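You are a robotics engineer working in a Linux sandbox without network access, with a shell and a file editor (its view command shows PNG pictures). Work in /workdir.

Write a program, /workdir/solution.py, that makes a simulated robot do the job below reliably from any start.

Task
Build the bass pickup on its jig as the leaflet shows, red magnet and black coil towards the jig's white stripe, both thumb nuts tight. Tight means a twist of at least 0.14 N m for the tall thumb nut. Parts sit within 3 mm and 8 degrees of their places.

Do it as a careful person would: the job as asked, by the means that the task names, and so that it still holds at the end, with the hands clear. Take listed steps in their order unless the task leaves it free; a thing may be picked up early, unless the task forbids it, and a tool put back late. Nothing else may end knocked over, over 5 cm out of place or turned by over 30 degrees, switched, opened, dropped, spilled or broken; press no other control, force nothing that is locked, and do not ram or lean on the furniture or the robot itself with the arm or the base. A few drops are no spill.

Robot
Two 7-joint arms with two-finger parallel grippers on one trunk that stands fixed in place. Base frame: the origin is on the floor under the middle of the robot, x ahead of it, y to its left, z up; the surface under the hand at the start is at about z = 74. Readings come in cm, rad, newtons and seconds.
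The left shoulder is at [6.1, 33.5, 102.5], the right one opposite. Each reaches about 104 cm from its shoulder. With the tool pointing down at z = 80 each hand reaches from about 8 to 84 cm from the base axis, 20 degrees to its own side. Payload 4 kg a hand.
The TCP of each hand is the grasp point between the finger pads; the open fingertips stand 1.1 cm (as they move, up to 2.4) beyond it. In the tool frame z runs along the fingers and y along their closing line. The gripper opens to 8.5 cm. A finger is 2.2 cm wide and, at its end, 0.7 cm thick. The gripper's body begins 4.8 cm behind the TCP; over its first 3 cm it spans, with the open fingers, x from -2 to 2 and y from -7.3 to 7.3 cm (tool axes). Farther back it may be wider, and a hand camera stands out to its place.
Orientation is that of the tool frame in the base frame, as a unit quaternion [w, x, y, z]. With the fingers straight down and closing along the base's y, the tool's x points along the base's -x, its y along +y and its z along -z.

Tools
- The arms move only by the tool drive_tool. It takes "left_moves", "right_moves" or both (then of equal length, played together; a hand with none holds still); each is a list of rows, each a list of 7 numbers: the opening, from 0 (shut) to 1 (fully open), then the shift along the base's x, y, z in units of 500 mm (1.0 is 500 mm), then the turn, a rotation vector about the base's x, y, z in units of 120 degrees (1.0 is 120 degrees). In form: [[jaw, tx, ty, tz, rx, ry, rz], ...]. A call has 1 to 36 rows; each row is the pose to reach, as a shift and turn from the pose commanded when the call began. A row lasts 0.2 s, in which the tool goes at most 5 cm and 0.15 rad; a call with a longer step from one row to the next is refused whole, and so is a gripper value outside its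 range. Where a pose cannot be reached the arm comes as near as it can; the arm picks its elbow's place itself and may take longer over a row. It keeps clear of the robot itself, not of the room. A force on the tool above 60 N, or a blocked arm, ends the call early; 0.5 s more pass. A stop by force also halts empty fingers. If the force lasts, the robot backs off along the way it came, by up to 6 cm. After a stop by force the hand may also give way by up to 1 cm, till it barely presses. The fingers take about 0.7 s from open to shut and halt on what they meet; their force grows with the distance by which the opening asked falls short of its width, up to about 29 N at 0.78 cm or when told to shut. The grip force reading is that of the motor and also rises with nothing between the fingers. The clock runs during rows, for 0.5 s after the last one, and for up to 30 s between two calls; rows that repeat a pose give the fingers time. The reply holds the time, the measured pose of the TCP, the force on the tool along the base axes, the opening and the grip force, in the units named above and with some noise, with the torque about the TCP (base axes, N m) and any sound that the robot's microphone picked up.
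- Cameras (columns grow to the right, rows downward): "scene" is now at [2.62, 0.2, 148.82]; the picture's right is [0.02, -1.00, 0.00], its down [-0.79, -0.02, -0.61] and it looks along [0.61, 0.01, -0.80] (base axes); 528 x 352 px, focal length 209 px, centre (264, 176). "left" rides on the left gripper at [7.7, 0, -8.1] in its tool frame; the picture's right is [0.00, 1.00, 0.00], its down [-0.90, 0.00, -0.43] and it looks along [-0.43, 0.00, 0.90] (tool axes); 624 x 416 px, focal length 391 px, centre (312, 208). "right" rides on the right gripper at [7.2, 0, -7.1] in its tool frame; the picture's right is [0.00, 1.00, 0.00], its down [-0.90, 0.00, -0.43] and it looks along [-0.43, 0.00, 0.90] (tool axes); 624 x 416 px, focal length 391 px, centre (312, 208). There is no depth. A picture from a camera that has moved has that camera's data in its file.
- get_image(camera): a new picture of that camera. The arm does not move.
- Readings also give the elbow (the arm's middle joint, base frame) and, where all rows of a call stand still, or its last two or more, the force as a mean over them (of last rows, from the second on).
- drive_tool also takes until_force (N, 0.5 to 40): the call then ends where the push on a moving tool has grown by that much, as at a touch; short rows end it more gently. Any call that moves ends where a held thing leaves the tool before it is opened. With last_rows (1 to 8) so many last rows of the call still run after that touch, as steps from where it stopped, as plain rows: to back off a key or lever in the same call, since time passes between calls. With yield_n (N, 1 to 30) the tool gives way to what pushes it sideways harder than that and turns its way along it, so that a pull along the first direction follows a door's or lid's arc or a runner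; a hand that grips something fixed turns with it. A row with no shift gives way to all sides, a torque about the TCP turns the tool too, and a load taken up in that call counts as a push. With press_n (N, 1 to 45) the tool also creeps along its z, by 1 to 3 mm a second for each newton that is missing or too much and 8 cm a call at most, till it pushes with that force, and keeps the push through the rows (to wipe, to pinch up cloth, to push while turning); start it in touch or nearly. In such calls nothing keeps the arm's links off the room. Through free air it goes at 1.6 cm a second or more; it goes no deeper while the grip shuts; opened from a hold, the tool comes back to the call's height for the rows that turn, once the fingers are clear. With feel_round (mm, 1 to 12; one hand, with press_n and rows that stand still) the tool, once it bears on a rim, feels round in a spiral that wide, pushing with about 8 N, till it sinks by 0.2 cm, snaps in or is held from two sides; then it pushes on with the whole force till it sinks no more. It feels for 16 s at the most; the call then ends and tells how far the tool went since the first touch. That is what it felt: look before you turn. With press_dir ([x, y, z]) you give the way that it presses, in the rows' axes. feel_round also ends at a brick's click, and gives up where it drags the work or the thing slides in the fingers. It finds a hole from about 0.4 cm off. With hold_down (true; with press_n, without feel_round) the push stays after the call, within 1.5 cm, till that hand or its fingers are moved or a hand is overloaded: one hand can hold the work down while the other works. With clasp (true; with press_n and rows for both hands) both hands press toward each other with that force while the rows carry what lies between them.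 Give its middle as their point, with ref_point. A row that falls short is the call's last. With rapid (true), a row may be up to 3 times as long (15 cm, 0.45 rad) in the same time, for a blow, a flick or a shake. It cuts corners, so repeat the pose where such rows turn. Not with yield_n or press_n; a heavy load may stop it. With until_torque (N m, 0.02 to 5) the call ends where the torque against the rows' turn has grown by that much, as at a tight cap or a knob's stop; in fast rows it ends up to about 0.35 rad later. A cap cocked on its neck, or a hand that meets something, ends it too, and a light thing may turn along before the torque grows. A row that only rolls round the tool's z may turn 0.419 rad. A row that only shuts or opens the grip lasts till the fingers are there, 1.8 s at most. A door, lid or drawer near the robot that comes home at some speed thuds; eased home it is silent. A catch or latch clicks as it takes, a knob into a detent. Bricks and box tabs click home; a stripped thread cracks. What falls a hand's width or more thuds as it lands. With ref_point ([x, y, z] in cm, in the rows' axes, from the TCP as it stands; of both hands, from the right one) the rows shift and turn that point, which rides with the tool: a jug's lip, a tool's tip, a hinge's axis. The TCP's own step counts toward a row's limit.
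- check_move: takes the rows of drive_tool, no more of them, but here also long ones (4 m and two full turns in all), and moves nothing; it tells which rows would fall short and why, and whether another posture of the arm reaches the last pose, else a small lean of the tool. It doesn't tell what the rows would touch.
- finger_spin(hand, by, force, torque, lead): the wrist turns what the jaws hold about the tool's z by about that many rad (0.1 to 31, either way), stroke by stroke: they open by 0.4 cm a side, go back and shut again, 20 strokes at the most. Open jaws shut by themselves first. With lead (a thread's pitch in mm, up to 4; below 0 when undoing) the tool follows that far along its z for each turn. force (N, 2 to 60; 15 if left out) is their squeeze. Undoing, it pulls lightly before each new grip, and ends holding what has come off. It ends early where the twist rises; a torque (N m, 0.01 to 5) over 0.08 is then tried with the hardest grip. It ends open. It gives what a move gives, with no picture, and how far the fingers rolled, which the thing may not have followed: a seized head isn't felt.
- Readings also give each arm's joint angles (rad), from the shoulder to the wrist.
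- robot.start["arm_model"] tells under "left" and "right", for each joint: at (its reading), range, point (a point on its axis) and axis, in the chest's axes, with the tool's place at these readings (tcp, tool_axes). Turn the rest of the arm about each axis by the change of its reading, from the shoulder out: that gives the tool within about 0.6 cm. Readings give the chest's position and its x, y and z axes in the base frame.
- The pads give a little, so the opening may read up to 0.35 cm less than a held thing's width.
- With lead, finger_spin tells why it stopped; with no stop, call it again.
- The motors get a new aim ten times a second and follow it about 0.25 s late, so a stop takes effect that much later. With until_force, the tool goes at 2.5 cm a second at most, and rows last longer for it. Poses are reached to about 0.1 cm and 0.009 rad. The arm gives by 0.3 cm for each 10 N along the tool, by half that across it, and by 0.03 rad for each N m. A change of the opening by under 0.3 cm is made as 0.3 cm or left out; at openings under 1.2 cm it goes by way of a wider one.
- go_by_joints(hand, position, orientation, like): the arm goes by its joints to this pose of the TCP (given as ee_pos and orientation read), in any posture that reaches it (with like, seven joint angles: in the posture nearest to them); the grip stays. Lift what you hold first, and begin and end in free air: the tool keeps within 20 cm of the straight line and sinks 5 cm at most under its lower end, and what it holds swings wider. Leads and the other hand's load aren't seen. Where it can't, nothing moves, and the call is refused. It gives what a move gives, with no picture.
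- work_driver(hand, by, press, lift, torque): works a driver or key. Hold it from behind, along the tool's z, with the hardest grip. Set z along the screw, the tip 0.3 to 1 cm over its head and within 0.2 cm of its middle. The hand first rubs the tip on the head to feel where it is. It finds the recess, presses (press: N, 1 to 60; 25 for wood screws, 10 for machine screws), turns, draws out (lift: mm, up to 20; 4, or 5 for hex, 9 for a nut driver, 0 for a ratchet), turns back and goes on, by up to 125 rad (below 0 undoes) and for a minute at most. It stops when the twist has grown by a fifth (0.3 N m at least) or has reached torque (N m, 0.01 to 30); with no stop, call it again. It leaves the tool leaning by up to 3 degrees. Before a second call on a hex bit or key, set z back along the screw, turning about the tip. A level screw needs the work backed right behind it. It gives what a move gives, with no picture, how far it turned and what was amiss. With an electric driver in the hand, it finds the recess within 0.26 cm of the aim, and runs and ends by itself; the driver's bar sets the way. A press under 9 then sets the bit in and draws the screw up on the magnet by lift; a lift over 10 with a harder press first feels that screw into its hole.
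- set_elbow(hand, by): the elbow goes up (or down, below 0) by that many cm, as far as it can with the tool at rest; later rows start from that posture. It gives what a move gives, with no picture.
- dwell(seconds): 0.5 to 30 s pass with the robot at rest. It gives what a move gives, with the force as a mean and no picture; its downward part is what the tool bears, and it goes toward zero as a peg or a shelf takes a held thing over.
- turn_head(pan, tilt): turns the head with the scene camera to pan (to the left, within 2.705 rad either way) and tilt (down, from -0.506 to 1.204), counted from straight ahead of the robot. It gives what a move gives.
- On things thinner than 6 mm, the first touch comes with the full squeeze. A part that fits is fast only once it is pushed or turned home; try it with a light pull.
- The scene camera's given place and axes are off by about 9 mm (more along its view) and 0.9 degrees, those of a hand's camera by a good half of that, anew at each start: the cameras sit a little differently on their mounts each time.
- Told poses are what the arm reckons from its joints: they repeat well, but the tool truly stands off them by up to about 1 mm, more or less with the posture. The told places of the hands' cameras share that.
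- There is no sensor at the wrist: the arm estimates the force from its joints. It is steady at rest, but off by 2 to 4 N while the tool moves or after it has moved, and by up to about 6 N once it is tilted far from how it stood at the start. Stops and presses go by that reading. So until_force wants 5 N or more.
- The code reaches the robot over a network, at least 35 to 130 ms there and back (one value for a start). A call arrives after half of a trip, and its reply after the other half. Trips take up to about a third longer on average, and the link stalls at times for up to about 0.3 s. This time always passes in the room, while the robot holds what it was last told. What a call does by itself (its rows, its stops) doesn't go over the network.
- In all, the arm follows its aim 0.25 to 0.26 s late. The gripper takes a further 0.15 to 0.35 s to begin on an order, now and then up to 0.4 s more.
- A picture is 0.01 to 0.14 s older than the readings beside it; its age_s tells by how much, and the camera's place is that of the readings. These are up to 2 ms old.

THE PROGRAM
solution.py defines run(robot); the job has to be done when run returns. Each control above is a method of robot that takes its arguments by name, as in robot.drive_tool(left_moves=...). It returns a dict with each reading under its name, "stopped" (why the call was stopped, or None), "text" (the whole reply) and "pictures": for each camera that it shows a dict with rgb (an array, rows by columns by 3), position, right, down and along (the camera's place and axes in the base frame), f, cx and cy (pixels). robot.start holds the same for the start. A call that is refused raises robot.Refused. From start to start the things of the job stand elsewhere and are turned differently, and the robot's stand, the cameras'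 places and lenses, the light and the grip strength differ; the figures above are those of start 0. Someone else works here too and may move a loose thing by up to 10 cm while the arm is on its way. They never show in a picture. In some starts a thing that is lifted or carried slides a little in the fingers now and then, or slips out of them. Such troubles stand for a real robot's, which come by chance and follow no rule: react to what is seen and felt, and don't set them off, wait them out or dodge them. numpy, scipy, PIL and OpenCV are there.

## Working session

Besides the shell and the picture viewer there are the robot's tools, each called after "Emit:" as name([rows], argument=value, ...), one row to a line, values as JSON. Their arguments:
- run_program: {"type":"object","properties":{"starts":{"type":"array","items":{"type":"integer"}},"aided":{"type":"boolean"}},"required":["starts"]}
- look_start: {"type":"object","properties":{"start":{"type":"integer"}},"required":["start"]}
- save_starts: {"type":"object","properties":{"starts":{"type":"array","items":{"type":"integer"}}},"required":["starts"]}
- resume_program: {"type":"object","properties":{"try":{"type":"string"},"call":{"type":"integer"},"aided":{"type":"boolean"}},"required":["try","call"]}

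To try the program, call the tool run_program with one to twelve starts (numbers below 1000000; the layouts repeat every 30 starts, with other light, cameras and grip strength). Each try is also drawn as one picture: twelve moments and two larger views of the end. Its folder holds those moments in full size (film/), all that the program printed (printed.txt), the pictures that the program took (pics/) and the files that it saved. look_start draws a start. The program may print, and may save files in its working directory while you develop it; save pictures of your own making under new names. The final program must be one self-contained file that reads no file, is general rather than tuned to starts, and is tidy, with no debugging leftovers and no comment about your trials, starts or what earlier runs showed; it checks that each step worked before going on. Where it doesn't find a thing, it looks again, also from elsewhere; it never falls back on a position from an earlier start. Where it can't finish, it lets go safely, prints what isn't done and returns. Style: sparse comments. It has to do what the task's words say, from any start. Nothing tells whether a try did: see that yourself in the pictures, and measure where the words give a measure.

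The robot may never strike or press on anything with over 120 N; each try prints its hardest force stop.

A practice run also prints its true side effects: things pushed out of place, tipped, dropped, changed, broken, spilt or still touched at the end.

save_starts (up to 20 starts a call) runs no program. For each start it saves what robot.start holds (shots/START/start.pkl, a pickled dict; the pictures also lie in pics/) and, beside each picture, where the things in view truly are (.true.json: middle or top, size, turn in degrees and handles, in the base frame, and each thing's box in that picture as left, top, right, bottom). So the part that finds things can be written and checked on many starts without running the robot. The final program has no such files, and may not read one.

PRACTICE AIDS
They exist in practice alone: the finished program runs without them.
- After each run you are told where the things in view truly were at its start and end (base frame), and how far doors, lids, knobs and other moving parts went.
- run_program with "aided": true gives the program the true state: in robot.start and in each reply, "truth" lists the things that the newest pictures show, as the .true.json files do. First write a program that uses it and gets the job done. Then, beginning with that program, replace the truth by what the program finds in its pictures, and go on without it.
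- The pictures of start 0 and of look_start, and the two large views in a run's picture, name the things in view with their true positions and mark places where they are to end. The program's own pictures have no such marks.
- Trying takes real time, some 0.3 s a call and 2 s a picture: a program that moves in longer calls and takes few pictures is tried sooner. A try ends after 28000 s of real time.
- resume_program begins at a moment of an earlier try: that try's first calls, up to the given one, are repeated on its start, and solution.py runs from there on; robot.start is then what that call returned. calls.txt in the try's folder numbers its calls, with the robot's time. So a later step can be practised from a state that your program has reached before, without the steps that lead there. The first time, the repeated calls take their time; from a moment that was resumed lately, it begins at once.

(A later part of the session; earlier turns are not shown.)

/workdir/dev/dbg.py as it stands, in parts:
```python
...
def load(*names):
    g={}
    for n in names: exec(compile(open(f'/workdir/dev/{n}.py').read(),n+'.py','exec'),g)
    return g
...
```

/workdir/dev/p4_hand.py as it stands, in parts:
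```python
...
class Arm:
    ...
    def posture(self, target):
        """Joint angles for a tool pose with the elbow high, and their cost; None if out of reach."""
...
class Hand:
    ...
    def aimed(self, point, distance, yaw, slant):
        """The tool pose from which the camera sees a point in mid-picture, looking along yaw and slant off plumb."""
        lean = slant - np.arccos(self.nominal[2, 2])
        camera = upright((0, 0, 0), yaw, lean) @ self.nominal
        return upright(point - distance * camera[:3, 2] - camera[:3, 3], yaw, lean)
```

```bash
cd /workdir; ls; ls dev runs; wc -l dev/*.py
```

```text
dev
pics
runs
shots
solution.py
start0
dev:
base0.py
dbg.py
m1.py
m2.py
meas.py
mont.py
p1_geom.py
p2_fit.py
p3_models.py
p4_hand.py

runs:
002_start1
004_start1
005_start1
006_start1
007_start1
008_start1
009_start0
009_start9
   30 dev/base0.py
   23 dev/dbg.py
   19 dev/m1.py
   69 dev/m2.py
   90 dev/meas.py
    7 dev/mont.py
  195 dev/p1_geom.py
  132 dev/p2_fit.py
  107 dev/p3_models.py
  224 dev/p4_hand.py
  896 total
```

```bash
cd /workdir; cat dev/p1_geom.py dev/p2_fit.py
```

```text
"""Builds the bass pickup on its jig. Lengths are in cm, poses are 4 x 4 matrices."""
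import itertools

import cv2
import numpy as np
from scipy import ndimage
from scipy.spatial.transform import Rotation

X, Y, Z = np.eye(3)
SIDES = ("left", "right")


# ---------------------------------------------------------------- geometry

def unit(v):
    v = np.asarray(v, float)
    return v / (np.linalg.norm(v, axis=-1, keepdims=True) + 1e-12)


def turn(vector):
    return cv2.Rodrigues(np.asarray(vector, float))[0]


def turn_of(rotation):
    return Rotation.from_matrix(rotation[:3, :3]).as_rotvec()


def pose(position=(0, 0, 0), rotation=None):
    t = np.eye(4)
    t[:3, 3] = position
    if rotation is not None:
        t[:3, :3] = rotation
    return t


def flat(x, y, z, yaw=0.0):
    return pose((x, y, z), turn(yaw * Z))


def inv(t):
    return pose(-t[:3, :3].T @ t[:3, 3], t[:3, :3].T)


def apply(t, points):
    return np.asarray(points, float) @ t[:3, :3].T + t[:3, 3]


def shifted(t, by):
    return pose(t[:3, 3] + by, t[:3, :3])


def nudged(t, step):
    """The pose moved by step[:3] and turned about its own origin by step[3:]."""
    return pose(t[:3, 3] + step[:3], turn(step[3:]) @ t[:3, :3])


def difference(a, b):
    """The step that takes b to a."""
    return np.r_[a[:3, 3] - b[:3, 3], turn_of(a[:3, :3] @ b[:3, :3].T)]


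def yaw_of(t):
    return np.arctan2(t[1, 0], t[0, 0])


def wrap(angle, period=2 * np.pi):
    return (angle + period / 2) % period - period / 2


def angle_between(a, b):
    return np.arccos(np.clip(unit(a) @ unit(b), -1, 1))


def frame(z_axis, x_hint):
    z = unit(z_axis)
    y = unit(np.cross(z, x_hint))
    return np.column_stack([np.cross(y, z), y, z])


def spread(length, step):
    count = max(1, int(length / step + 0.513))
    return (np.arange(count) + 0.5) / count


def outline(length, width, radius, step):
    """Points round a rectangle with rounded corners, and their tangents."""
    points, tangents = [], []
    half = np.array([length / 2 - radius, width / 2 - radius, 0])
    for k, sign in enumerate([(1, 1, 0), (-1, 1, 0), (-1, -1, 0), (1, -1, 0)]):
        corner = half * sign
        if radius > 0.1:
            for a in (k + spread(max(radius * np.pi / 2, 2 * step), step)) * np.pi / 2:
                points.append(corner + radius * np.array([np.cos(a), np.sin(a), 0]))
                tangents.append([-np.sin(a), np.cos(a), 0])
        out, along = (Y, -X, -Y, X)[k], (-X, -Y, X, Y)[k]
        run = 2 * half[k % 2]
        if run > 0.05:
            for s in spread(run, step):
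                points.append(corner + radius * out + s * run * along)
                tangents.append(along)
    return np.array(points), np.array(tangents, float)


class Shape:
    """A rigid thing: the edges that a camera sees, and convex solids."""

    def __init__(self, step=0.3):
        self.step = step
        self.points, self.tangents = np.zeros((0, 3)), np.zeros((0, 3))
        self.rods = []
        self.solids = []

    def edge(self, points, tangents):
        self.points = np.vstack([self.points, points])
        self.tangents = np.vstack([self.tangents, np.broadcast_to(tangents, np.shape(points))])
        return self

    def line(self, a, b):
        a, b = np.array(a, float), np.array(b, float)
        return self.edge(a + spread(np.linalg.norm(b - a), self.step)[:, None] * (b - a), unit(b - a))

    def rim(self, length, width, radius, z, at=(0, 0)):
        points, tangents = outline(length, width, radius, self.step * (0.6 if length < 2.5 else 1))
        return self.edge(points + (*at, z), tangents)

    def ring(self, diameter, z, at=(0, 0)):
        return self.rim(diameter, diameter, diameter / 2, z, at)

    def solid(self, length, width, radius, low, high, at=(0, 0)):
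        a = np.arange(0, 16, 1 if radius > 0.3 else 2 if radius > 0.1 else 4) * np.pi / 8
        normals = np.column_stack([np.cos(a), np.sin(a), 0 * a])
        reach = np.abs(normals) @ (length / 2 - radius, width / 2 - radius, 0) + radius + normals @ (*at, 0)
        centre = np.array([*at, (low + high) / 2])
        self.solids.append((np.vstack([normals, Z, -Z]), np.r_[reach, high, -low], centre,
                            np.linalg.norm([length, width, high - low]) / 2))
        return self

    def block(self, length, width, radius, low, high, at=(0, 0)):
        self.solid(length, width, radius, low, high, at)
        self.rim(length, width, radius, low, at).rim(length, width, radius, high, at)
        if radius <= 0.1 and high - low > 0.5:
            for sx, sy in itertools.product((-0.5, 0.5), repeat=2):
                x, y = at[0] + sx * length, at[1] + sy * width
                self.line((x, y, low), (x, y, high))
        return self

    def rod(self, diameter, low, high, at=(0, 0)):
        heights = low + (high - low) * spread(high - low, self.step * 0.6)
        self.rods.append((flat(*at, 0), diameter / 2, heights))
        return self.solid(diameter, diameter, diameter / 2, low, high, at)

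    def add(self, other, t, edges=True):
        r = t[:3, :3]
        if edges:
            self.edge(apply(t, other.points), other.tangents @ r.T)
            self.rods += [(t @ place, radius, heights) for place, radius, heights in other.rods]
        self.solids += [(n @ r.T, d + n @ r.T @ t[:3, 3], apply(t, c), size) for n, d, c, size in other.solids]
        return self

    def edges(self, eye):
        """Edge points and tangents, with the outlines that rods have from this eye."""
        points, tangents = [self.points], [self.tangents]
        for place, radius, heights in self.rods:
            e = apply(inv(place), eye)
            half = np.arccos(min(1.0, radius / (np.hypot(e[0], e[1]) + 1e-9)))
            for a in np.arctan2(e[1], e[0]) + np.array([-half, half]):
                points.append(apply(place, heights[:, None] * Z + radius * np.array([np.cos(a), np.sin(a), 0])))
                tangents.append(np.tile(place[:3, 2], (len(heights), 1)))
        return np.vstack(points), np.vstack(tangents)

    def hides(self, points, eye, grow=-0.025):
        """Which of the points lie behind a solid, seen from the eye."""
        hidden = np.zeros(len(points), bool)
        rays = eye - points
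        ways = unit(rays)
        for normals, reach, centre, size in self.solids:
            near = np.flatnonzero(np.linalg.norm(np.cross(ways, eye - centre), axis=1) < size + abs(grow))
            if not len(near):
                continue
            room, rate = reach + grow - points[near] @ normals.T, rays[near] @ normals.T
            s = room / np.where(np.abs(rate) < 1e-9, 1e-9, rate)
            enter = np.where(rate <= -1e-9, s, 0).max(1).clip(0)
            leave = np.where(rate > -1e-9, s, 1).min(1).clip(None, 1)
            hidden[near] |= enter < leave
        return hidden

    def distance(self, points, within=3.0):
        """How far each point is from the solids, below 0 inside them."""
        best = np.full(len(points), within)
        middle = points.mean(0)
        radius = np.linalg.norm(points - middle, axis=1).max()
        for normals, reach, centre, size in self.solids:
            if np.linalg.norm(centre - middle) < radius + size + within:
                best = np.minimum(best, (points @ normals.T - reach).max(1))
        return best


# ---------------------------------------------------------------- fitting shapes to pictures

class View:
    """One picture of a hand's camera. The camera's mount belongs to the hand and is refined there."""

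    def __init__(self, hand, picture, tool, gap):
        self.hand, self.tool, self.gap = hand, tool, gap
        self.rgb = np.ascontiguousarray(picture["rgb"])
        self.f, self.centre = picture["f"], np.array([picture["cx"], picture["cy"]]) - 0.5
        self.size = np.array(self.rgb.shape[1::-1])
        self.fingers = fingers(gap)
        self.held = None
        self._slopes = None

    @property
    def camera(self):
        return self.tool @ self.hand.mount

    def pixels(self, points):
        c = apply(inv(self.camera), points)
        return self.f * c[..., :2] / np.maximum(c[..., 2:], 0.1) + self.centre

    def rays(self, pixels):
        p = (np.asarray(pixels, float) - self.centre) / self.f
        return np.concatenate([p, np.ones_like(p[..., :1])], -1) @ self.camera[:3, :3].T

    def on_plane(self, pixels, z):
        eye, rays = self.camera[:3, 3], self.rays(pixels)
        return eye + rays * (z - eye[2]) / np.minimum(rays[..., 2:], -1e-3)

    def shows(self, points, margin=4, grow=0.08):
        uv = self.pixels(points)
        inside = ((uv > margin) & (uv < self.size - 1 - margin)).all(1)
        local, eye = apply(inv(self.tool), points), self.hand.mount[:3, 3]
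        inside &= ~self.fingers.hides(local, eye, grow)
        if self.held is not None:
            inside &= ~self.held.hides(local, eye, grow)
        return inside

    def slopes(self):
        if self._slopes is None:
            image = cv2.GaussianBlur(self.rgb.astype(np.float32), (0, 0), 0.6)
            light = cv2.GaussianBlur(image.max(2), (0, 0), 3)[..., None] + 40
            self._slopes = [(cv2.Scharr(image, -1, *d) / (32 * light)).astype(np.float16) for d in ((1, 0), (0, 1))]
        return self._slopes

    def profile(self, uv, normal, reach):
        """The strength of edges that cross each normal, at whole pixels within reach."""
        steps = np.arange(-reach - 1, reach + 2)
        at = uv[:, None] + steps[:, None] * normal[:, None]
        low = np.maximum(at.min((0, 1)).astype(int) - 1, 0)
        high = np.maximum(at.max((0, 1)).astype(int) + 3, low + 2)
        at = (at - low).astype(np.float32)
        gx, gy = (cv2.remap(g[low[1]:high[1], low[0]:high[0]].astype(np.float32), at, None, cv2.INTER_LINEAR)
                  for g in self.slopes())
        nx, ny = normal[:, 0, None, None], normal[:, 1, None, None]
        across, along = np.linalg.norm(gx * nx + gy * ny, axis=2), np.linalg.norm(gy * nx - gx * ny, axis=2)
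        return across, along


def edge_samples(view, shape, t, screen=None):
    """The visible edge points of a shape at pose t, and their normals in the picture."""
    eye = view.camera[:3, 3]
    local_eye = apply(inv(t), eye)
    local, tangents = shape.edges(local_eye)
    points = apply(t, local)
    uv = view.pixels(points)
    run = (view.pixels(points + 0.01 * tangents @ t[:3, :3].T) - uv) * np.linalg.norm(points - eye, axis=1)[:, None]
    front = ~shape.hides(local, local_eye) & (np.linalg.norm(run, axis=1) > 0.002 * view.f)
    keep = front & view.shows(points)
    if screen is not None and keep.any():
        keep[keep] = ~screen.hides(points[keep], eye, 0.03)
    normal = unit(run[keep])[:, ::-1] * (1, -1)
    return points[keep], uv[keep], normal, keep.sum() / max(front.sum(), 1)


def match_edges(view, uv, normal, sigma):
    """For each sample the offset to its likely edge, and the belief that it has one."""
    reach = int(np.ceil(2.5 * sigma + 1))
    across, along = view.profile(uv, normal, reach)
    a, b, c = across[:, :-2], across[:, 1:-1], across[:, 2:]
    peak = (b > a) & (b >= c)
    offset = np.arange(-reach, reach + 1) + np.where(peak, 0.5 * (a - c) / np.minimum(a - 2 * b + c, -1e-9), 0)
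    strength = np.maximum(b - 1.2 * along[:, 1:-1] - 0.008, 0) * peak
    weight = strength / (strength + 0.03) * np.exp(-0.5 * (offset / sigma) ** 2)
    total = weight.sum(1)
    return (weight * offset).sum(1) / (total + 1e-9), total / (total + 0.15), weight.max(1)


def pixel_gradient(view, points, normal):
    """How each sample moves along its normal, in pixels, as its point moves in the room."""
    camera = view.camera
    c = apply(inv(camera), points)
    g = np.column_stack([normal, -(normal * c[:, :2]).sum(1) / c[:, 2]]) * view.f / c[:, 2:]
    return g @ camera[:3, :3].T


class Fit:
    def __init__(self, t, score, seen, covariance):
        self.pose, self.score, self.seen, self.covariance = t, score, seen, covariance


COARSE, MEDIUM, FINE = (9, 7, 5, 4, 3, 2, 1.5, 1, 1, 0.8), (4, 3, 2, 1.5, 1, 1, 0.8), (2, 1.5, 1, 0.8, 0.8)


def fit(shape, start, views, doubt, sigmas=MEDIUM, screen=None, prior=None):
    """Moves a shape till its edges lie on those of the views.

    doubt holds the six standard deviations of the prior pose (or is its 6 x 6 covariance).
    """
    t, prior = start, start if prior is None else prior
    stiffness = np.linalg.inv(doubt) if np.ndim(doubt) == 2 else np.diag(1 / np.square(doubt))
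    for sigma in (*sigmas, None):
        h, g = stiffness.copy(), stiffness @ difference(prior, t)
        quality, seen = [], 0.0
        for view in views:
            points, uv, normal, share = edge_samples(view, shape, t, screen)
            if len(points) < 4:
                continue
            offset, belief, best = match_edges(view, uv, normal, sigma or 1.0)
            gradient = pixel_gradient(view, points, normal)
            jacobian = np.hstack([gradient, np.cross(points - t[:3, 3], gradient)])
            weight = belief / (0.8 + 0.5 * (sigma or 1.0)) ** 2
            h += jacobian.T @ (jacobian * weight[:, None])
            g += jacobian.T @ (weight * offset)
            quality.append(best)
            seen += share
        if sigma:
            t = nudged(t, np.linalg.solve(h, g))
    return Fit(t, np.concatenate(quality).mean() if quality else 0.0, seen, np.linalg.inv(h))
```

```bash
cd /workdir; cat dev/p3_models.py dev/p4_hand.py; echo ------; python3 - <<'E'
s=open('solution.py').read()
print(s[s.rfind('def run'):])
E
cat dev/dbg.py dev/mont.py
```

```text
# ---------------------------------------------------------------- the things

TABLE = 74.0
JIG_HEIGHT, PLATE_THICKNESS, BOARD = 1.2, 0.15, 0.8
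STUD, POST, ROW, PITCH = 6.4, 4.3, 1.15, 1.9
STUD_HEIGHT, POST_HEIGHT = 1.87, 3.2
FULL_GAP = 8.5


def make_jig():
    """Origin in the middle of the top, the stripe on the side of -y."""
    s = Shape().solid(17, 8, 0, -JIG_HEIGHT, 0).rim(16.9, 7.98, 0, -0.01)
    for y, z in ((-2.72, 0.02), (-4.01, 0.02), (-4.01, -0.86)):
        s.line((-8.05, y, z), (8.05, y, z))
    for k in (-1, 1):
        s.line((k * 8.05, -4.01, 0.02), (k * 8.05, -2.72, 0.02))
        s.rod(0.5, 0, STUD_HEIGHT - 0.3, (k * STUD, 0)).ring(0.31, STUD_HEIGHT, (k * STUD, 0))
        s.solid(2.4, 2.32, 0, -JIG_HEIGHT, -0.8, (k * 9.45, 0)).rim(2.4, 2.32, 0, -0.8, (k * 9.45, 0))
        s.ring(0.87, -0.5, (k * 9.7, 0))
    return s


def make_plate():
    s = Shape().solid(14.4, 5, 0.6, 0, PLATE_THICKNESS).rim(14.4, 5, 0.6, PLATE_THICKNESS)
    for k in (-1, 1):
        s.ring(0.6, PLATE_THICKNESS, (k * STUD, 0))
        for row in (-ROW, ROW):
            s.rod(0.38, PLATE_THICKNESS, POST_HEIGHT - 0.2, (k * POST, row))
    return s


def make_coil():
    s = Shape().solid(9.8, 2.15, 0.95, 0, 1.4).rim(9.8, 2.15, 0.95, 1.4).rim(9.8, 2.15, 0.95, 0.04)
    for k in (-1, 1):
        s.ring(0.42, 1.4, (k * POST, 0))
    for k in range(4):
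        s.ring(0.96, 1.4, ((k - 1.5) * PITCH, 0))
    return s


def make_cover():
    s = Shape().block(10.58, 5, 0, 0, 3.28)
    for k in (-1, 1):
        s.solid(2.1, 1.8, 0.25, 0, 0.18, (k * 6.1, 0)).rim(2.1, 1.8, 0.25, 0.18, (k * 6.1, 0))
        s.ring(0.68, 0.18, (k * STUD, 0))
        for j in range(4):
            s.ring(1.1, 3.28, ((j - 1.5) * PITCH, k * ROW))
    return s


def make_pole():
    return Shape().rod(0.94, -1.12, 1.12).solid(0.8, 0.8, 0.4, -1.2, 1.2).ring(0.85, 1.2).ring(0.85, -1.2)


def make_nut():
    """Origin at the mouth of the shaft."""
    s = Shape().rod(0.92, 0, 3.48).rod(1.96, 3.48, 4.58)
    return s.ring(1.9, 4.58).ring(1.9, 3.48).ring(0.9, 0).ring(0.9, 1.82)


def make_magnet():
    return Shape().block(7.4, 1.08, 0, -0.5, 0.5)


def tip(gap):
    """How far the fingertips stand beyond the TCP."""
    return 2.43 - 0.095 * (gap / 2 - 0.5) ** 2


def finger_boxes(gap):
    """Length, width, low, high and middle of the boxes that make up the fingers, in the tool's frame."""
    end, boxes = tip(gap), []
    for k in (-1, 1):
        boxes += [(2.2, 0.7, end - 3.8, end, (0, k * (gap / 2 + 0.35))),
                  (1.6, 0.6, end - 3.8, end - 0.6, (0, k * (gap / 2 + 1.0))),
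                  (3.0, 1.5, end - 7, end - 3.5, (0, k * (gap / 2 + 0.7))),
                  (3.2, 2.2, end - 7, end - 4.1, (0, k * (gap / 2 + 2.3)))]
    return boxes


BODY_BOXES = [(4, 14.6, -8.5, -4.8, (0, 0)), (7.8, 8.4, -10.5, -8.2, (0, 0)), (7.8, 7.8, -21, -10.2, (0, 0)),
              (9.4, 9.4, -34, -21, (0, 0)), (2.4, 4.2, -12, -8.2, (-4.4, 0)), (6.8, 4.6, -12.5, -7.6, (7.0, 0)),
              (5, 10, -17.2, -13.5, (6, 0))]


def boxes_shape(boxes):
    s = Shape()
    for length, width, low, high, at in boxes:
        s.solid(length, width, 0, low, high, at)
    return s


def fingers(gap):
    return boxes_shape(finger_boxes(gap))


def boxes_skin(boxes, step):
    """Points on the faces of boxes."""
    skin = []
    for length, width, low, high, at in boxes:
        size = np.array([length, width, high - low])
        axes = [np.linspace(-0.5, 0.5, int(np.ceil(s / step)) + 1) for s in size]
        grid = np.stack(np.meshgrid(*axes), -1).reshape(-1, 3)
        skin.append(grid[np.abs(grid).max(1) > 0.499] * size + (*at, (low + high) / 2))
    return np.vstack(skin)


# ---------------------------------------------------------------- arms

class Trouble(Exception):
    """A step did not work out."""


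LENS = np.array([7.7, 0, -8.05])
HOME_TURN = np.diag([-1.0, 1.0, -1.0])


def upright(position, yaw, lean=0.0):
    """A tool pose with the fingers down and the camera looking along yaw; lean tips the fingers that way."""
    return pose(position, turn(yaw * Z) @ turn(-lean * Y) @ HOME_TURN)


def between(a, b, shift=3.5, angle=0.13, way=None):
    """Poses from a (left out) to b. way is the turn about the vertical that is to be part of it."""
    if way is None:
        way = 0.0
    rest = turn_of(b[:3, :3] @ (turn(way * Z) @ a[:3, :3]).T)
    line = b[:3, 3] - a[:3, 3]
    count = int(max(1, np.ceil(np.linalg.norm(line) / shift), np.ceil((abs(way) + np.linalg.norm(rest)) / angle)))
    own = (turn(way * Z) @ a[:3, :3]).T @ rest
    return [pose(a[:3, 3] + s * line, turn(s * way * Z) @ a[:3, :3] @ turn(s * own))
            for s in np.arange(1, count + 1) / count]


class Arm:
    """The kinematics of one arm."""

    def __init__(self, model, chest):
        self.rest = np.array(model["at"])
        self.limits = np.array(model["range"])
        self.points = apply(chest, model["point"])
        self.axes = unit(np.array(model["axis"]) @ chest[:3, :3].T)
        tool = Rotation.from_matrix(np.array(model["tool_axes"]).T).as_matrix()
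        self.tool = chest @ pose(model["tcp"], tool)

    def forward(self, q):
        """The tool's pose, its Jacobian and a point on each joint."""
        r, p = np.eye(3), np.zeros(3)
        points, axes = np.empty((7, 3)), np.empty((7, 3))
        for i in range(7):
            points[i], axes[i] = r @ self.points[i] + p, r @ self.axes[i]
            r = r @ turn(self.axes[i] * (q[i] - self.rest[i]))
            p = points[i] - r @ self.points[i]
        t = pose(p, r) @ self.tool
        return t, np.vstack([np.cross(axes, t[:3, 3] - points).T / 30, axes.T]), points

    def reach(self, target, q, free=slice(None), rounds=25):
        q = np.array(q, float)
        for _ in range(rounds):
            t, jacobian, _ = self.forward(q)
            error = np.r_[(target[:3, 3] - t[:3, 3]) / 30, cv2.Rodrigues(target[:3, :3] @ t[:3, :3].T)[0].ravel()]
            if np.abs(error).max() < 2e-3:
                return q
            j = jacobian[:, free]
            step = j.T @ np.linalg.solve(j @ j.T + 1e-3 * np.eye(6), error)
            q[free] += step * min(1, 0.7 / np.abs(step).max())
        return None

    def margin(self, q):
        """How far the joints are from their stops and from a stretched elbow or wrist."""
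        return min((q - self.limits[:, 0]).min(), (self.limits[:, 1] - q).min(), abs(q[5]) - 0.1, q[3] - 0.15)

    def posture(self, target):
        """Joint angles for a tool pose with the elbow high, and their cost; None if out of reach."""
        q = self.rest.copy()
        q[[1, 2, 3, 4, 5]] = 0.7, 0, 1.4, 0, 1.0
        arm, aim = self.forward(q)[0][:3, 3] - self.points[0], target[:3, 3] - self.points[0]
        q[0] += self.axes[0, 2] * wrap(np.arctan2(aim[1], aim[0]) - np.arctan2(arm[1], arm[0]))
        t, jacobian, _ = self.forward(q)
        own = t[:3, :3].T @ target[:3, :3]
        q[6] += np.sign(jacobian[3:, 6] @ t[:3, 2]) * np.arctan2(own[1, 0] - own[0, 1], own[0, 0] + own[1, 1])
        best = None
        for swivel in (0, 0.5, -0.5, 1.0, -1.0):
            if best is not None and best[1] <= 0.5 * swivel ** 2:
                break
            q[2] = swivel
            found = self.reach(target, q, [0, 1, 3, 4, 5, 6])
            if found is None:
                if swivel == 0 and np.linalg.norm(aim) > 70:
                    break
                continue
            if swivel == 0:
                q = found.copy()
            if found[5] < 0:
                found[[4, 5, 6]] = found[4] + np.pi, -found[5], found[6] + np.pi
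            found = wrap(found)
            margin = self.margin(found)
            cost = 0.5 * swivel ** 2 + 12 * max(0, 0.45 - margin) ** 2
            if margin > 0.1 and found[1] > -0.3 and abs(found[4]) < 2.3 and (best is None or cost < best[1]):
                best = found, cost
        return best

    def follow(self, q, path):
        """The joint angles along a path, as far as it can be followed."""
        postures = []
        for t in path:
            q = self.reach(t, q, rounds=8)
            if q is None or self.margin(q) < 0.02:
                break
            postures.append(q)
        return postures


class Hand:
    def __init__(self, robot, side):
        self.robot, self.side = robot, side
        self.sign = 1 if side == "left" else -1
        start = robot.start
        self.arm = Arm(start["arm_model"][side], pose(start["chest position"], np.array(start["chest axes"]).T))
        self.reading = {}
        self.note(start)
        self.told_turn = self.tool[:3, :3].T @ self.camera_turn(start["pictures"][side])
        self.nominal = pose(LENS, self.told_turn)
        self.mount = self.nominal.copy()
        self.jaw = 1.0

    @staticmethod
    def camera_turn(picture):
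        return Rotation.from_matrix(np.column_stack([picture[k] for k in ("right", "down", "along")])).as_matrix()

    def note(self, reply):
        self.reading.update({k[len(self.side) + 1:]: v for k, v in reply.items() if k.startswith(self.side + "_")})
        w, x, y, z = self.reading["orientation"]
        self.tool = pose(self.reading["ee_pos"], Rotation.from_quat([x, y, z, w]).as_matrix())
        self.joints, self.gap = np.array(self.reading["joint angles"]), self.reading["finger_gap"]
        self.stopped, self.text = reply.get("stopped"), reply.get("text", "")
        return reply

    def drive(self, path, gap=None, rest=0, **options):
        """Follows the poses and stays at the last for some rows. False if the move was cut short."""
        if gap is not None:
            self.jaw = float(np.clip(gap / FULL_GAP, 0, 1))
        origin, path = self.tool, list(path) + [path[-1]] * rest
        while path:
            steps = []
            while path and len(steps) < 36 and np.linalg.norm(difference(path[0], origin)[3:]) < 2.9:
                last = path.pop(0)
                steps.append(difference(last, origin))
            rows = [[self.jaw, *(s[:3] / 50).tolist(), *(s[3:] / np.radians(120)).tolist()] for s in steps]
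            self.note(self.robot.drive_tool(**{self.side + "_moves": rows}, **options))
            if self.stopped:
                return False
            origin = last
        return True

    def move(self, target, gap=None, rest=2, shift=3.5, **options):
        return self.drive(between(self.tool, target, shift), gap, rest, **options)

    def grip(self, gap):
        self.drive([self.tool], gap)

    def near(self, target, shift=0.4, angle=0.04):
        error = difference(target, self.tool)
        return np.linalg.norm(error[:3]) < shift and np.linalg.norm(error[3:]) < angle

    def swing(self, target, joints):
        x, y, z, w = Rotation.from_matrix(target[:3, :3]).as_quat().tolist()
        self.note(self.robot.go_by_joints(hand=self.side, position=target[:3, 3].tolist(), orientation=[w, x, y, z],
                                          like=joints.tolist()))

    def route(self, target, height):
        """A path up, across at the height and down; None if the joints cannot follow one."""
        up, over = (shifted(t, max(0, height - t[2, 3]) * Z) for t in (self.tool, target))
        quaternion = Rotation.from_matrix(target[:3, :3] @ self.tool[:3, :3].T).as_quat()
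        way = wrap(2 * np.arctan2(quaternion[2], quaternion[3]))
        rise = between(self.tool, up) if up[2, 3] > self.tool[2, 3] + 0.1 else []
        sink = between(over, target, 2.5) if over[2, 3] > target[2, 3] + 0.1 else []
        for angle in (way, way - np.sign(way) * 2 * np.pi):
            path = rise + between(up, over, way=angle) + sink
            postures = self.arm.follow(self.joints, path)
            if len(postures) == len(path):
                return path, postures[-1]
        return None

    def travel(self, target, height=0.0, gap=None):
        """Takes the tool to a pose in free air, crossing over at the height or above it."""
        goal = self.arm.posture(target)
        if goal is None:
            raise Trouble(f"the {self.side} arm cannot reach {target[:3, 3].round()}")
        route = self.route(target, height)
        if route is not None and np.abs(route[1] - goal[0]).max() < 0.9:
            self.drive(route[0], gap, rest=2)
            if self.stopped and self.lost():
                return
            if self.near(target):
                return
        level = max(height, self.tool[2, 3], target[2, 3])
        for extra in (6, 3, 0):
            over = shifted(target, (level + extra - target[2, 3]) * Z)
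            posture = self.arm.posture(over)
            if posture is not None:
                break
        else:
            over, posture = target, goal
        self.move(shifted(self.tool, (over[2, 3] - self.tool[2, 3]) * Z), gap, rest=0)
        try:
            self.swing(over, posture[0])
        except self.robot.Refused as refusal:
            raise Trouble(f"the {self.side} arm found no way: {refusal}") from None
        self.move(target, shift=2.5)
        if not self.near(target, 0.6, 0.06) and not self.lost():
            raise Trouble(f"the {self.side} arm fell short of {target[:3, 3].round()}")

    def lost(self):
        return self.jaw == 0 and self.gap < 0.4

    def park(self):
        self.travel(upright((30, 38 * self.sign, 100), np.pi), 94, FULL_GAP)

    def look(self):
        picture = self.robot.get_image(camera=self.side)["pictures"][self.side]
        tool = pose(self.tool[:3, 3], self.camera_turn(picture) @ self.told_turn.T)
        return View(self, picture, tool, self.gap)

    def aimed(self, point, distance, yaw, slant):
        """The tool pose from which the camera sees a point in mid-picture, looking along yaw and slant off plumb."""
        lean = slant - np.arccos(self.nominal[2, 2])
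        camera = upright((0, 0, 0), yaw, lean) @ self.nominal
        return upright(point - distance * camera[:3, 2] - camera[:3, 3], yaw, lean)
------
def run(robot):
    L,R=Hand(robot,'left'),Hand(robot,'right')
    out=[]; truth={}
    orig=robot.get_image
    def gi(**k):
        r=orig(**k)
        for t in r['truth']: truth[t['name'],tuple(t['centre'])]=t
        return r
    robot.get_image=gi
    def snap(h,name):
        v=h.look(); out.append(dict(name=name,side=h.side,png=cv2.imencode('.png',v.rgb)[1],tool=v.tool,gap=v.gap,told=h.told_turn))
    def go(h,t,height=0):
        try: h.travel(t,height)
        except Trouble as e: print(e)
    R.park()
    jig=None
    for h,ys in ((L,(22,0)),(R,(-44,-22))):
        for y,xs in zip(ys,((46,61,76),(76,61,46))):
            for x in xs:
                go(h,h.aimed(np.array([x,y,TABLE]),34,np.pi,0.0)); snap(h,'survey')
        if jig is None:
            jig=np.array([t['centre'] for t in truth.values() if t['name']=='burnt valve'][0])*(1,1,0)+(0,-41.5,75.2)
        for yaw,slant,d in ((np.pi,0.05,22),(np.pi,0.85,22),(np.pi/2,0.45,22),(1.5*np.pi,0.45,22)):
            go(h,h.aimed(jig,d,yaw,slant)); snap(h,'cal')
        h.park()
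    pickle.dump(dict(views=out,truth=list(truth.values()),jig=jig),open('survey.pkl','wb'))

import sys,pickle,glob,json,time
sys.path.insert(0,'/workdir/dev')
from mont import mont
import numpy as np, cv2
def load(*names):
    g={}
    for n in names: exec(compile(open(f'/workdir/dev/{n}.py').read(),n+'.py','exec'),g)
    return g
def overlay(G,view,items,scale=2,crop=None,screen=None):
    """items: (shape,pose)"""
    im=cv2.resize(view.rgb,None,fx=scale,fy=scale,interpolation=cv2.INTER_CUBIC)
    allp=[]
    for shape,t in items:
        p,uv,n,_=G['edge_samples'](view,shape,t,screen)
        if len(p)==0: continue
        off,bel,best=G['match_edges'](view,uv,n,1.0)
        for u,b in zip(uv,best):
            cv2.circle(im,tuple(int(round(((x+0.5)*scale-0.5)*16)) for x in u),14,(0,255,0) if b>0.3 else (255,0,255),-1,cv2.LINE_AA,4)
        allp.append(uv)
    if crop:
        c=(np.vstack(allp).min(0)+np.vstack(allp).max(0))/2*scale if allp else np.array(im.shape[1::-1])/2
        im=cv2.getRectSubPix(im,crop,(float(int(c[0])),float(int(c[1]))))
    return im
import cv2,numpy as np
def mont(ims,fn,cols=3,scale=1):
    ims=list(ims)
    while len(ims)%cols: ims.append(ims[0]*0)
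    m=np.vstack([np.hstack(ims[i:i+cols]) for i in range(0,len(ims),cols)])
    if scale!=1: m=cv2.resize(m,None,fx=scale,fy=scale,interpolation=cv2.INTER_CUBIC if scale>1 else cv2.INTER_AREA)
    cv2.imwrite(fn,np.ascontiguousarray(m[:,:,::-1]))
```

```bash
cd /workdir; cat /tmp/layouts.txt | head -90; ls shots/0 shots/0/pics runs/009_start0 runs/009_start9
```

```text
start 0
    black coil [72.4, -10.3, 74.7] y93 t0
    blue bar magnet [70.8, 9.8, 75.3] y-179 t0
    brass base plate [57.1, -4.6, 75.6] y-105 t0
    burnt valve [66.6, 35.5, 79.1] y-90 t0
    cover board [68.6, 18.2, 74.7] y-95 t0
    cream coil [77.1, 0.7, 74.7] y-141 t0
    pickup cover [60.3, 23.7, 76.4] y141 t0
    pole piece [47.1, -3.6, 75.2] y-67 t0; [79.2, -37.4, 76.0] y158 t0; [71.4, -30.9, 76.0] y158 t0; [66.1, -18.9, 75.2] y-178 t0; [53.8, 6.6, 75.2] y-171 t0; [70.1, -38.2, 76.0] y79 t0
    red bar magnet [75.2, 29.4, 75.0] y55 t8
    tall thumb nut [87.5, -27.4, 74.8] y44 t82; [49.5, -39.1, 74.8] y-100 t82
start 1
    black coil [70.1, -38.0, 75.5] y84 t0
    blue bar magnet [68.8, -2.7, 74.5] y-2 t0
    brass base plate [67.1, 9.8, 76.4] y114 t0
    cream coil [69.1, -18.1, 74.7] y90 t0
    pickup cover [42.6, 13.4, 76.2] y-140 t6
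    pole piece [48.8, -22.0, 75.2] y113 t0; [45.1, -17.5, 75.2] y-12 t0; [55.8, -51.0, 75.2] y-52 t0; [75.4, -43.5, 75.2] y-112 t0; [38.6, -0.3, 75.2] y113 t0; [65.1, -13.4, 75.2] y121 t0; [62.5, -31.3, 76.0] y-87 t0; [73.5, -21.2, 75.2] y165 t0
    red bar magnet [63.6, 22.2, 74.5] y-25 t90
    tall thumb nut [39.2, -14.0, 74.8] y-59 t82; [47.2, -5.9, 74.8] y73 t82
start 2
    black coil [69.0, -22.8, 75.5] y119 t0
    blue bar magnet [58.4, -8.3, 74.5] y90 t0
    brass base plate [69.5, 23.1, 76.8] y101 t7
    cream coil [74.0, -6.5, 74.7] y96 t0
    pickup cover [55.7, 25.4, 76.2] y-19 t5
    pole piece [79.1, 3.2, 75.2] y52 t0; [70.7, -35.9, 76.0] y128 t0; [62.9, -40.9, 75.2] y108 t0; [54.1, -6.2, 75.2] y51 t0; [75.9, -14.7, 75.2] y-23 t0; [82.7, -8.8, 75.2] y-129 t0; [75.1, 2.2, 75.2] y105 t0; [53.0, -25.7, 75.2] y168 t0
    red bar magnet [45.9, 7.9, 74.5] y-42 t0
    tall thumb nut [50.1, -32.6, 74.8] y121 t82; [78.3, -37.0, 75.3] y-54 t69
start 3
    black coil [70.2, -21.9, 75.1] y-19 t11
    blue bar magnet [66.6, 19.4, 75.3] y-44 t0
    brass base plate [82.9, 21.3, 76.0] y42 t3
    cream coil [74.2, -33.5, 75.5] y-54 t0
    pickup cover [51.6, 20.0, 76.2] y112 t7
    pole piece [68.3, -40.6, 76.0] y-58 t0; [41.2, -35.0, 75.2] y117 t0; [78.7, -43.2, 75.2] y-69 t0; [53.1, -7.1, 75.2] y-165 t0; [69.4, -4.1, 75.2] y-162 t0; [52.2, -1.6, 75.2] y-71 t0; [45.5, -29.0, 75.2] y-82 t0
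    pole piece board [63.6, -32.5, 74.8] y-90 t0
    red bar magnet [47.0, 3.3, 74.5] y-112 t0
    tall thumb nut [70.9, -14.0, 74.8] y59 t82; [55.6, -21.0, 74.8] y124 t82
start 4
    black coil [61.8, -34.6, 75.3] y-64 t7
    blue bar magnet [72.4, 11.0, 75.0] y-163 t9
    brass base plate [51.1, 27.4, 76.4] y-95 t0
    cream coil [75.0, -8.1, 74.7] y112 t0
    pickup cover [50.0, 6.1, 75.6] y156 t0
    pole piece [60.0, -25.4, 76.0] y-114 t0; [68.8, 1.6, 75.2] y-19 t0; [69.7, -14.0, 75.2] y-8 t0; [49.9, -36.2, 76.0] y-140 t0; [53.1, -10.7, 75.2] y-17 t0; [55.5, -29.1, 76.0] y149 t0; [51.8, -13.5, 75.2] y174 t0; [54.3, -3.4, 75.2] y-76 t0
    red bar magnet [77.7, 3.0, 74.5] y53 t0
    tall thumb nut [46.5, -10.8, 74.8] y107 t82; [56.2, -17.8, 75.4] y30 t74
start 5
    black coil [71.6, -22.9, 74.7] y78 t0
    blue bar magnet [71.0, 17.1, 74.5] y61 t0
    brass base plate [46.3, 23.7, 76.4] y141 t0
    cream coil [66.8, -9.6, 74.7] y120 t0
    pickup cover [42.5, 1.8, 75.6] y11 t0
    pole piece [49.5, -13.4, 75.2] y-178 t0; [58.5, -30.8, 76.0] y154 t0; [44.6, -6.4, 75.2] y-67 t0; [61.2, -27.1, 76.0] y-174 t0; [68.3, -0.3, 75.2] y-57 t0; [62.6, 4.1, 75.2] y79 t0; [62.2, 1.3, 75.2] y-164 t0
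    pole piece board [57.6, -30.2, 74.8] y-93 t0
    red bar magnet [44.1, 15.0, 75.3] y-77 t0
    tall thumb nut [36.2, -6.5, 74.8] y157 t82; [80.2, -34.2, 74.8] y-2 t82
start 6
    black coil [76.1, -13.1, 74.7] y179 t0
    blue bar magnet [49.1, 11.1, 74.5] y103 t0
    brass base plate [74.9, 10.5, 76.8] y-81 t7
    cream coil [56.8, -12.5, 74.7] y-36 t0
    pickup cover [59.8, 22.1, 76.4] y125 t0
    pole piece [54.3, -5.7, 75.2] y119 t0; [57.1, 3.2, 75.2] y173 t0; [52.2, 1.4, 75.2] y-51 t0; [70.1, -28.2, 76.0] y76 t0; [43.3, -18.2, 75.2] y2 t0; [56.4, -29.8, 74.5] y-90 t90; [77.0, -35.4, 76.0] y121 t0; [69.1, -44.6, 75.2] y-80 t0
    red bar magnet [77.9, 24.5, 75.3] y46 t0
    tall thumb nut [81.1, -31.8, 75.3] y2 t97; [69.8, -19.9, 75.6] y-16 t82
start 7
    black coil [48.5, -5.9, 74.7] y-139 t0
    blue bar magnet [45.1, 6.7, 74.5] y165 t0
    brass base plate [78.1, 17.8, 76.1] y-89 t11
    cream coil [36.4, -29.9, 74.7] y86 t0
    pickup cover [52.2, 13.8, 76.4] y7 t6
    pole piece [72.9, 1.8, 75.2] y-172 t0; [55.1, -0.9, 75.2] y123 t0; [66.2, -34.1, 76.0] y-3 t0; [69.2, -7.2, 75.2] y79 t0; [47.1, -19.2, 75.2] y175 t0; [60.8, -34.0, 76.0] y4 t0; [78.4, -29.0, 75.2] y-122 t0; [58.1, -43.5, 75.2] y-94 t0
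    red bar magnet [76.0, -8.3, 74.5] y77 t0
    tall thumb nut [67.3, -12.4, 74.8] y-110 t82; [72.9, -36.0, 75.3] y-120 t98
start 8
    black coil [75.5, -19.4, 74.7] y169 t0
    blue bar magnet [47.4, -5.0, 74.5] y4 t0
    brass base plate [61.6, 14.3, 77.1] y-93 t0
    cream coil [39.2, -26.3, 74.7] y43 t0
    pickup cover [47.2, 14.8, 76.4] y-116 t10
    pole piece [73.0, -22.6, 74.5] y178 t90; [65.1, -30.6, 76.0] y-14 t0; [55.1, -19.2, 75.2] y-91 t0; [43.9, -14.1, 75.2] y-66 t0; [71.2, -47.0, 75.2] y-101 t0; [42.4, -9.9, 75.2] y161 t0; [50.4, -17.4, 75.2] y88 t0; [66.4, -25.6, 76.0] y130 t0
    red bar magnet [69.5, -1.9, 74.5] y80 t0
    tall thumb nut [68.0, -12.2, 74.8] y115 t82; [81.2, -39.7, 74.8] y-22 t82
start 9
    black coil [46.6, -14.0, 74.7] y16 t0
    blue bar magnet [45.4, 20.1, 74.5] y69 t0
    brass base plate [71.4, 12.0, 76.7] y-145 t8
    cream coil [73.6, -12.5, 74.7] y30 t0
runs/009_start0:
calls.txt
film
film.png
pics
printed.txt
solution.py
survey.pkl

runs/009_start9:
calls.txt
film
film.png
pics
printed.txt
solution.py
survey.pkl

shots/0:
pics
start.pkl

shots/0/pics:
000_left.json
000_left.png
000_left.true.json
000_right.json
000_right.png
000_right.true.json
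000_scene.json
000_scene.png
000_scene.true.json
```

View /workdir/start0/pics/000_scene.png

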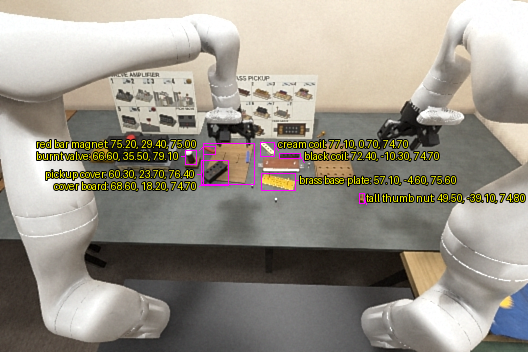

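```bash
cd /workdir; cat > /tmp/r.py <<'E'
import sys; sys.path.insert(0,'/workdir/dev')
from dbg import *
G=load('p1_geom','p2_fit','p3_models','p4_hand')
class R: pass
r=R(); r.start=pickle.load(open('shots/0/start.pkl','rb'))
print(r.start.keys())
for side in ('left','right'):
    h=G['Hand'](r,side)
    for yaw in (60,90,120,150,180,210,240,270,300):
        s=''
        for slant in (0.05,0.3,0.45,0.6,0.8):
            cs=[]
            for j in ((56.6,-11),(66.6,-11),(66.6,-6),(56.6,-6)):
                p=h.arm.posture(h.aimed(np.array([*j,75.2]),22,np.radians(yaw),slant))
                cs.append(9 if p is None else p[1])
            s+=' %.2f'%max(cs)
        print(side,yaw,s)
E
python3 /tmp/r.py
```

```text
dict_keys(['stopped', 'text', 'time', 'left_ee_pos', 'left_orientation', 'left_force', 'left_torque', 'left_finger_gap', 'left_gripper_force', 'left_joint angles', 'left_elbow', 'right_ee_pos', 'right_orientation', 'right_force', 'right_torque', 'right_finger_gap', 'right_gripper_force', 'right_joint angles', 'right_elbow', 'chest position', 'chest axes', 'head pan, tilt', 'pictures', 'arm_model'])
left 60  9.00 9.00 9.00 9.00 9.00
left 90  0.00 9.00 9.00 9.00 9.00
left 120  0.00 0.80 9.00 9.00 9.00
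left 150  0.08 0.45 9.00 9.00 9.00
left 180  0.00 1.41 9.00 9.00 9.00
left 210  0.12 9.00 9.00 9.00 9.00
left 240  9.00 9.00 9.00 9.00 9.00
left 270  9.00 9.00 9.00 0.30 0.00
left 300  9.00 9.00 9.00 0.12 0.00
right 60  9.00 0.23 0.00 0.00 0.00
right 90  9.00 0.00 0.00 0.00 0.00
right 120  0.00 0.00 0.00 0.00 0.07
right 150  0.00 0.00 0.00 1.95 9.00
right 180  0.12 0.00 0.00 9.00 9.00
right 210  0.27 0.00 0.00 9.00 9.00
right 240  0.00 0.00 0.00 9.00 9.00
right 270  0.00 0.00 0.00 0.24 9.00
right 300  0.01 0.00 0.00 0.00 0.00
```

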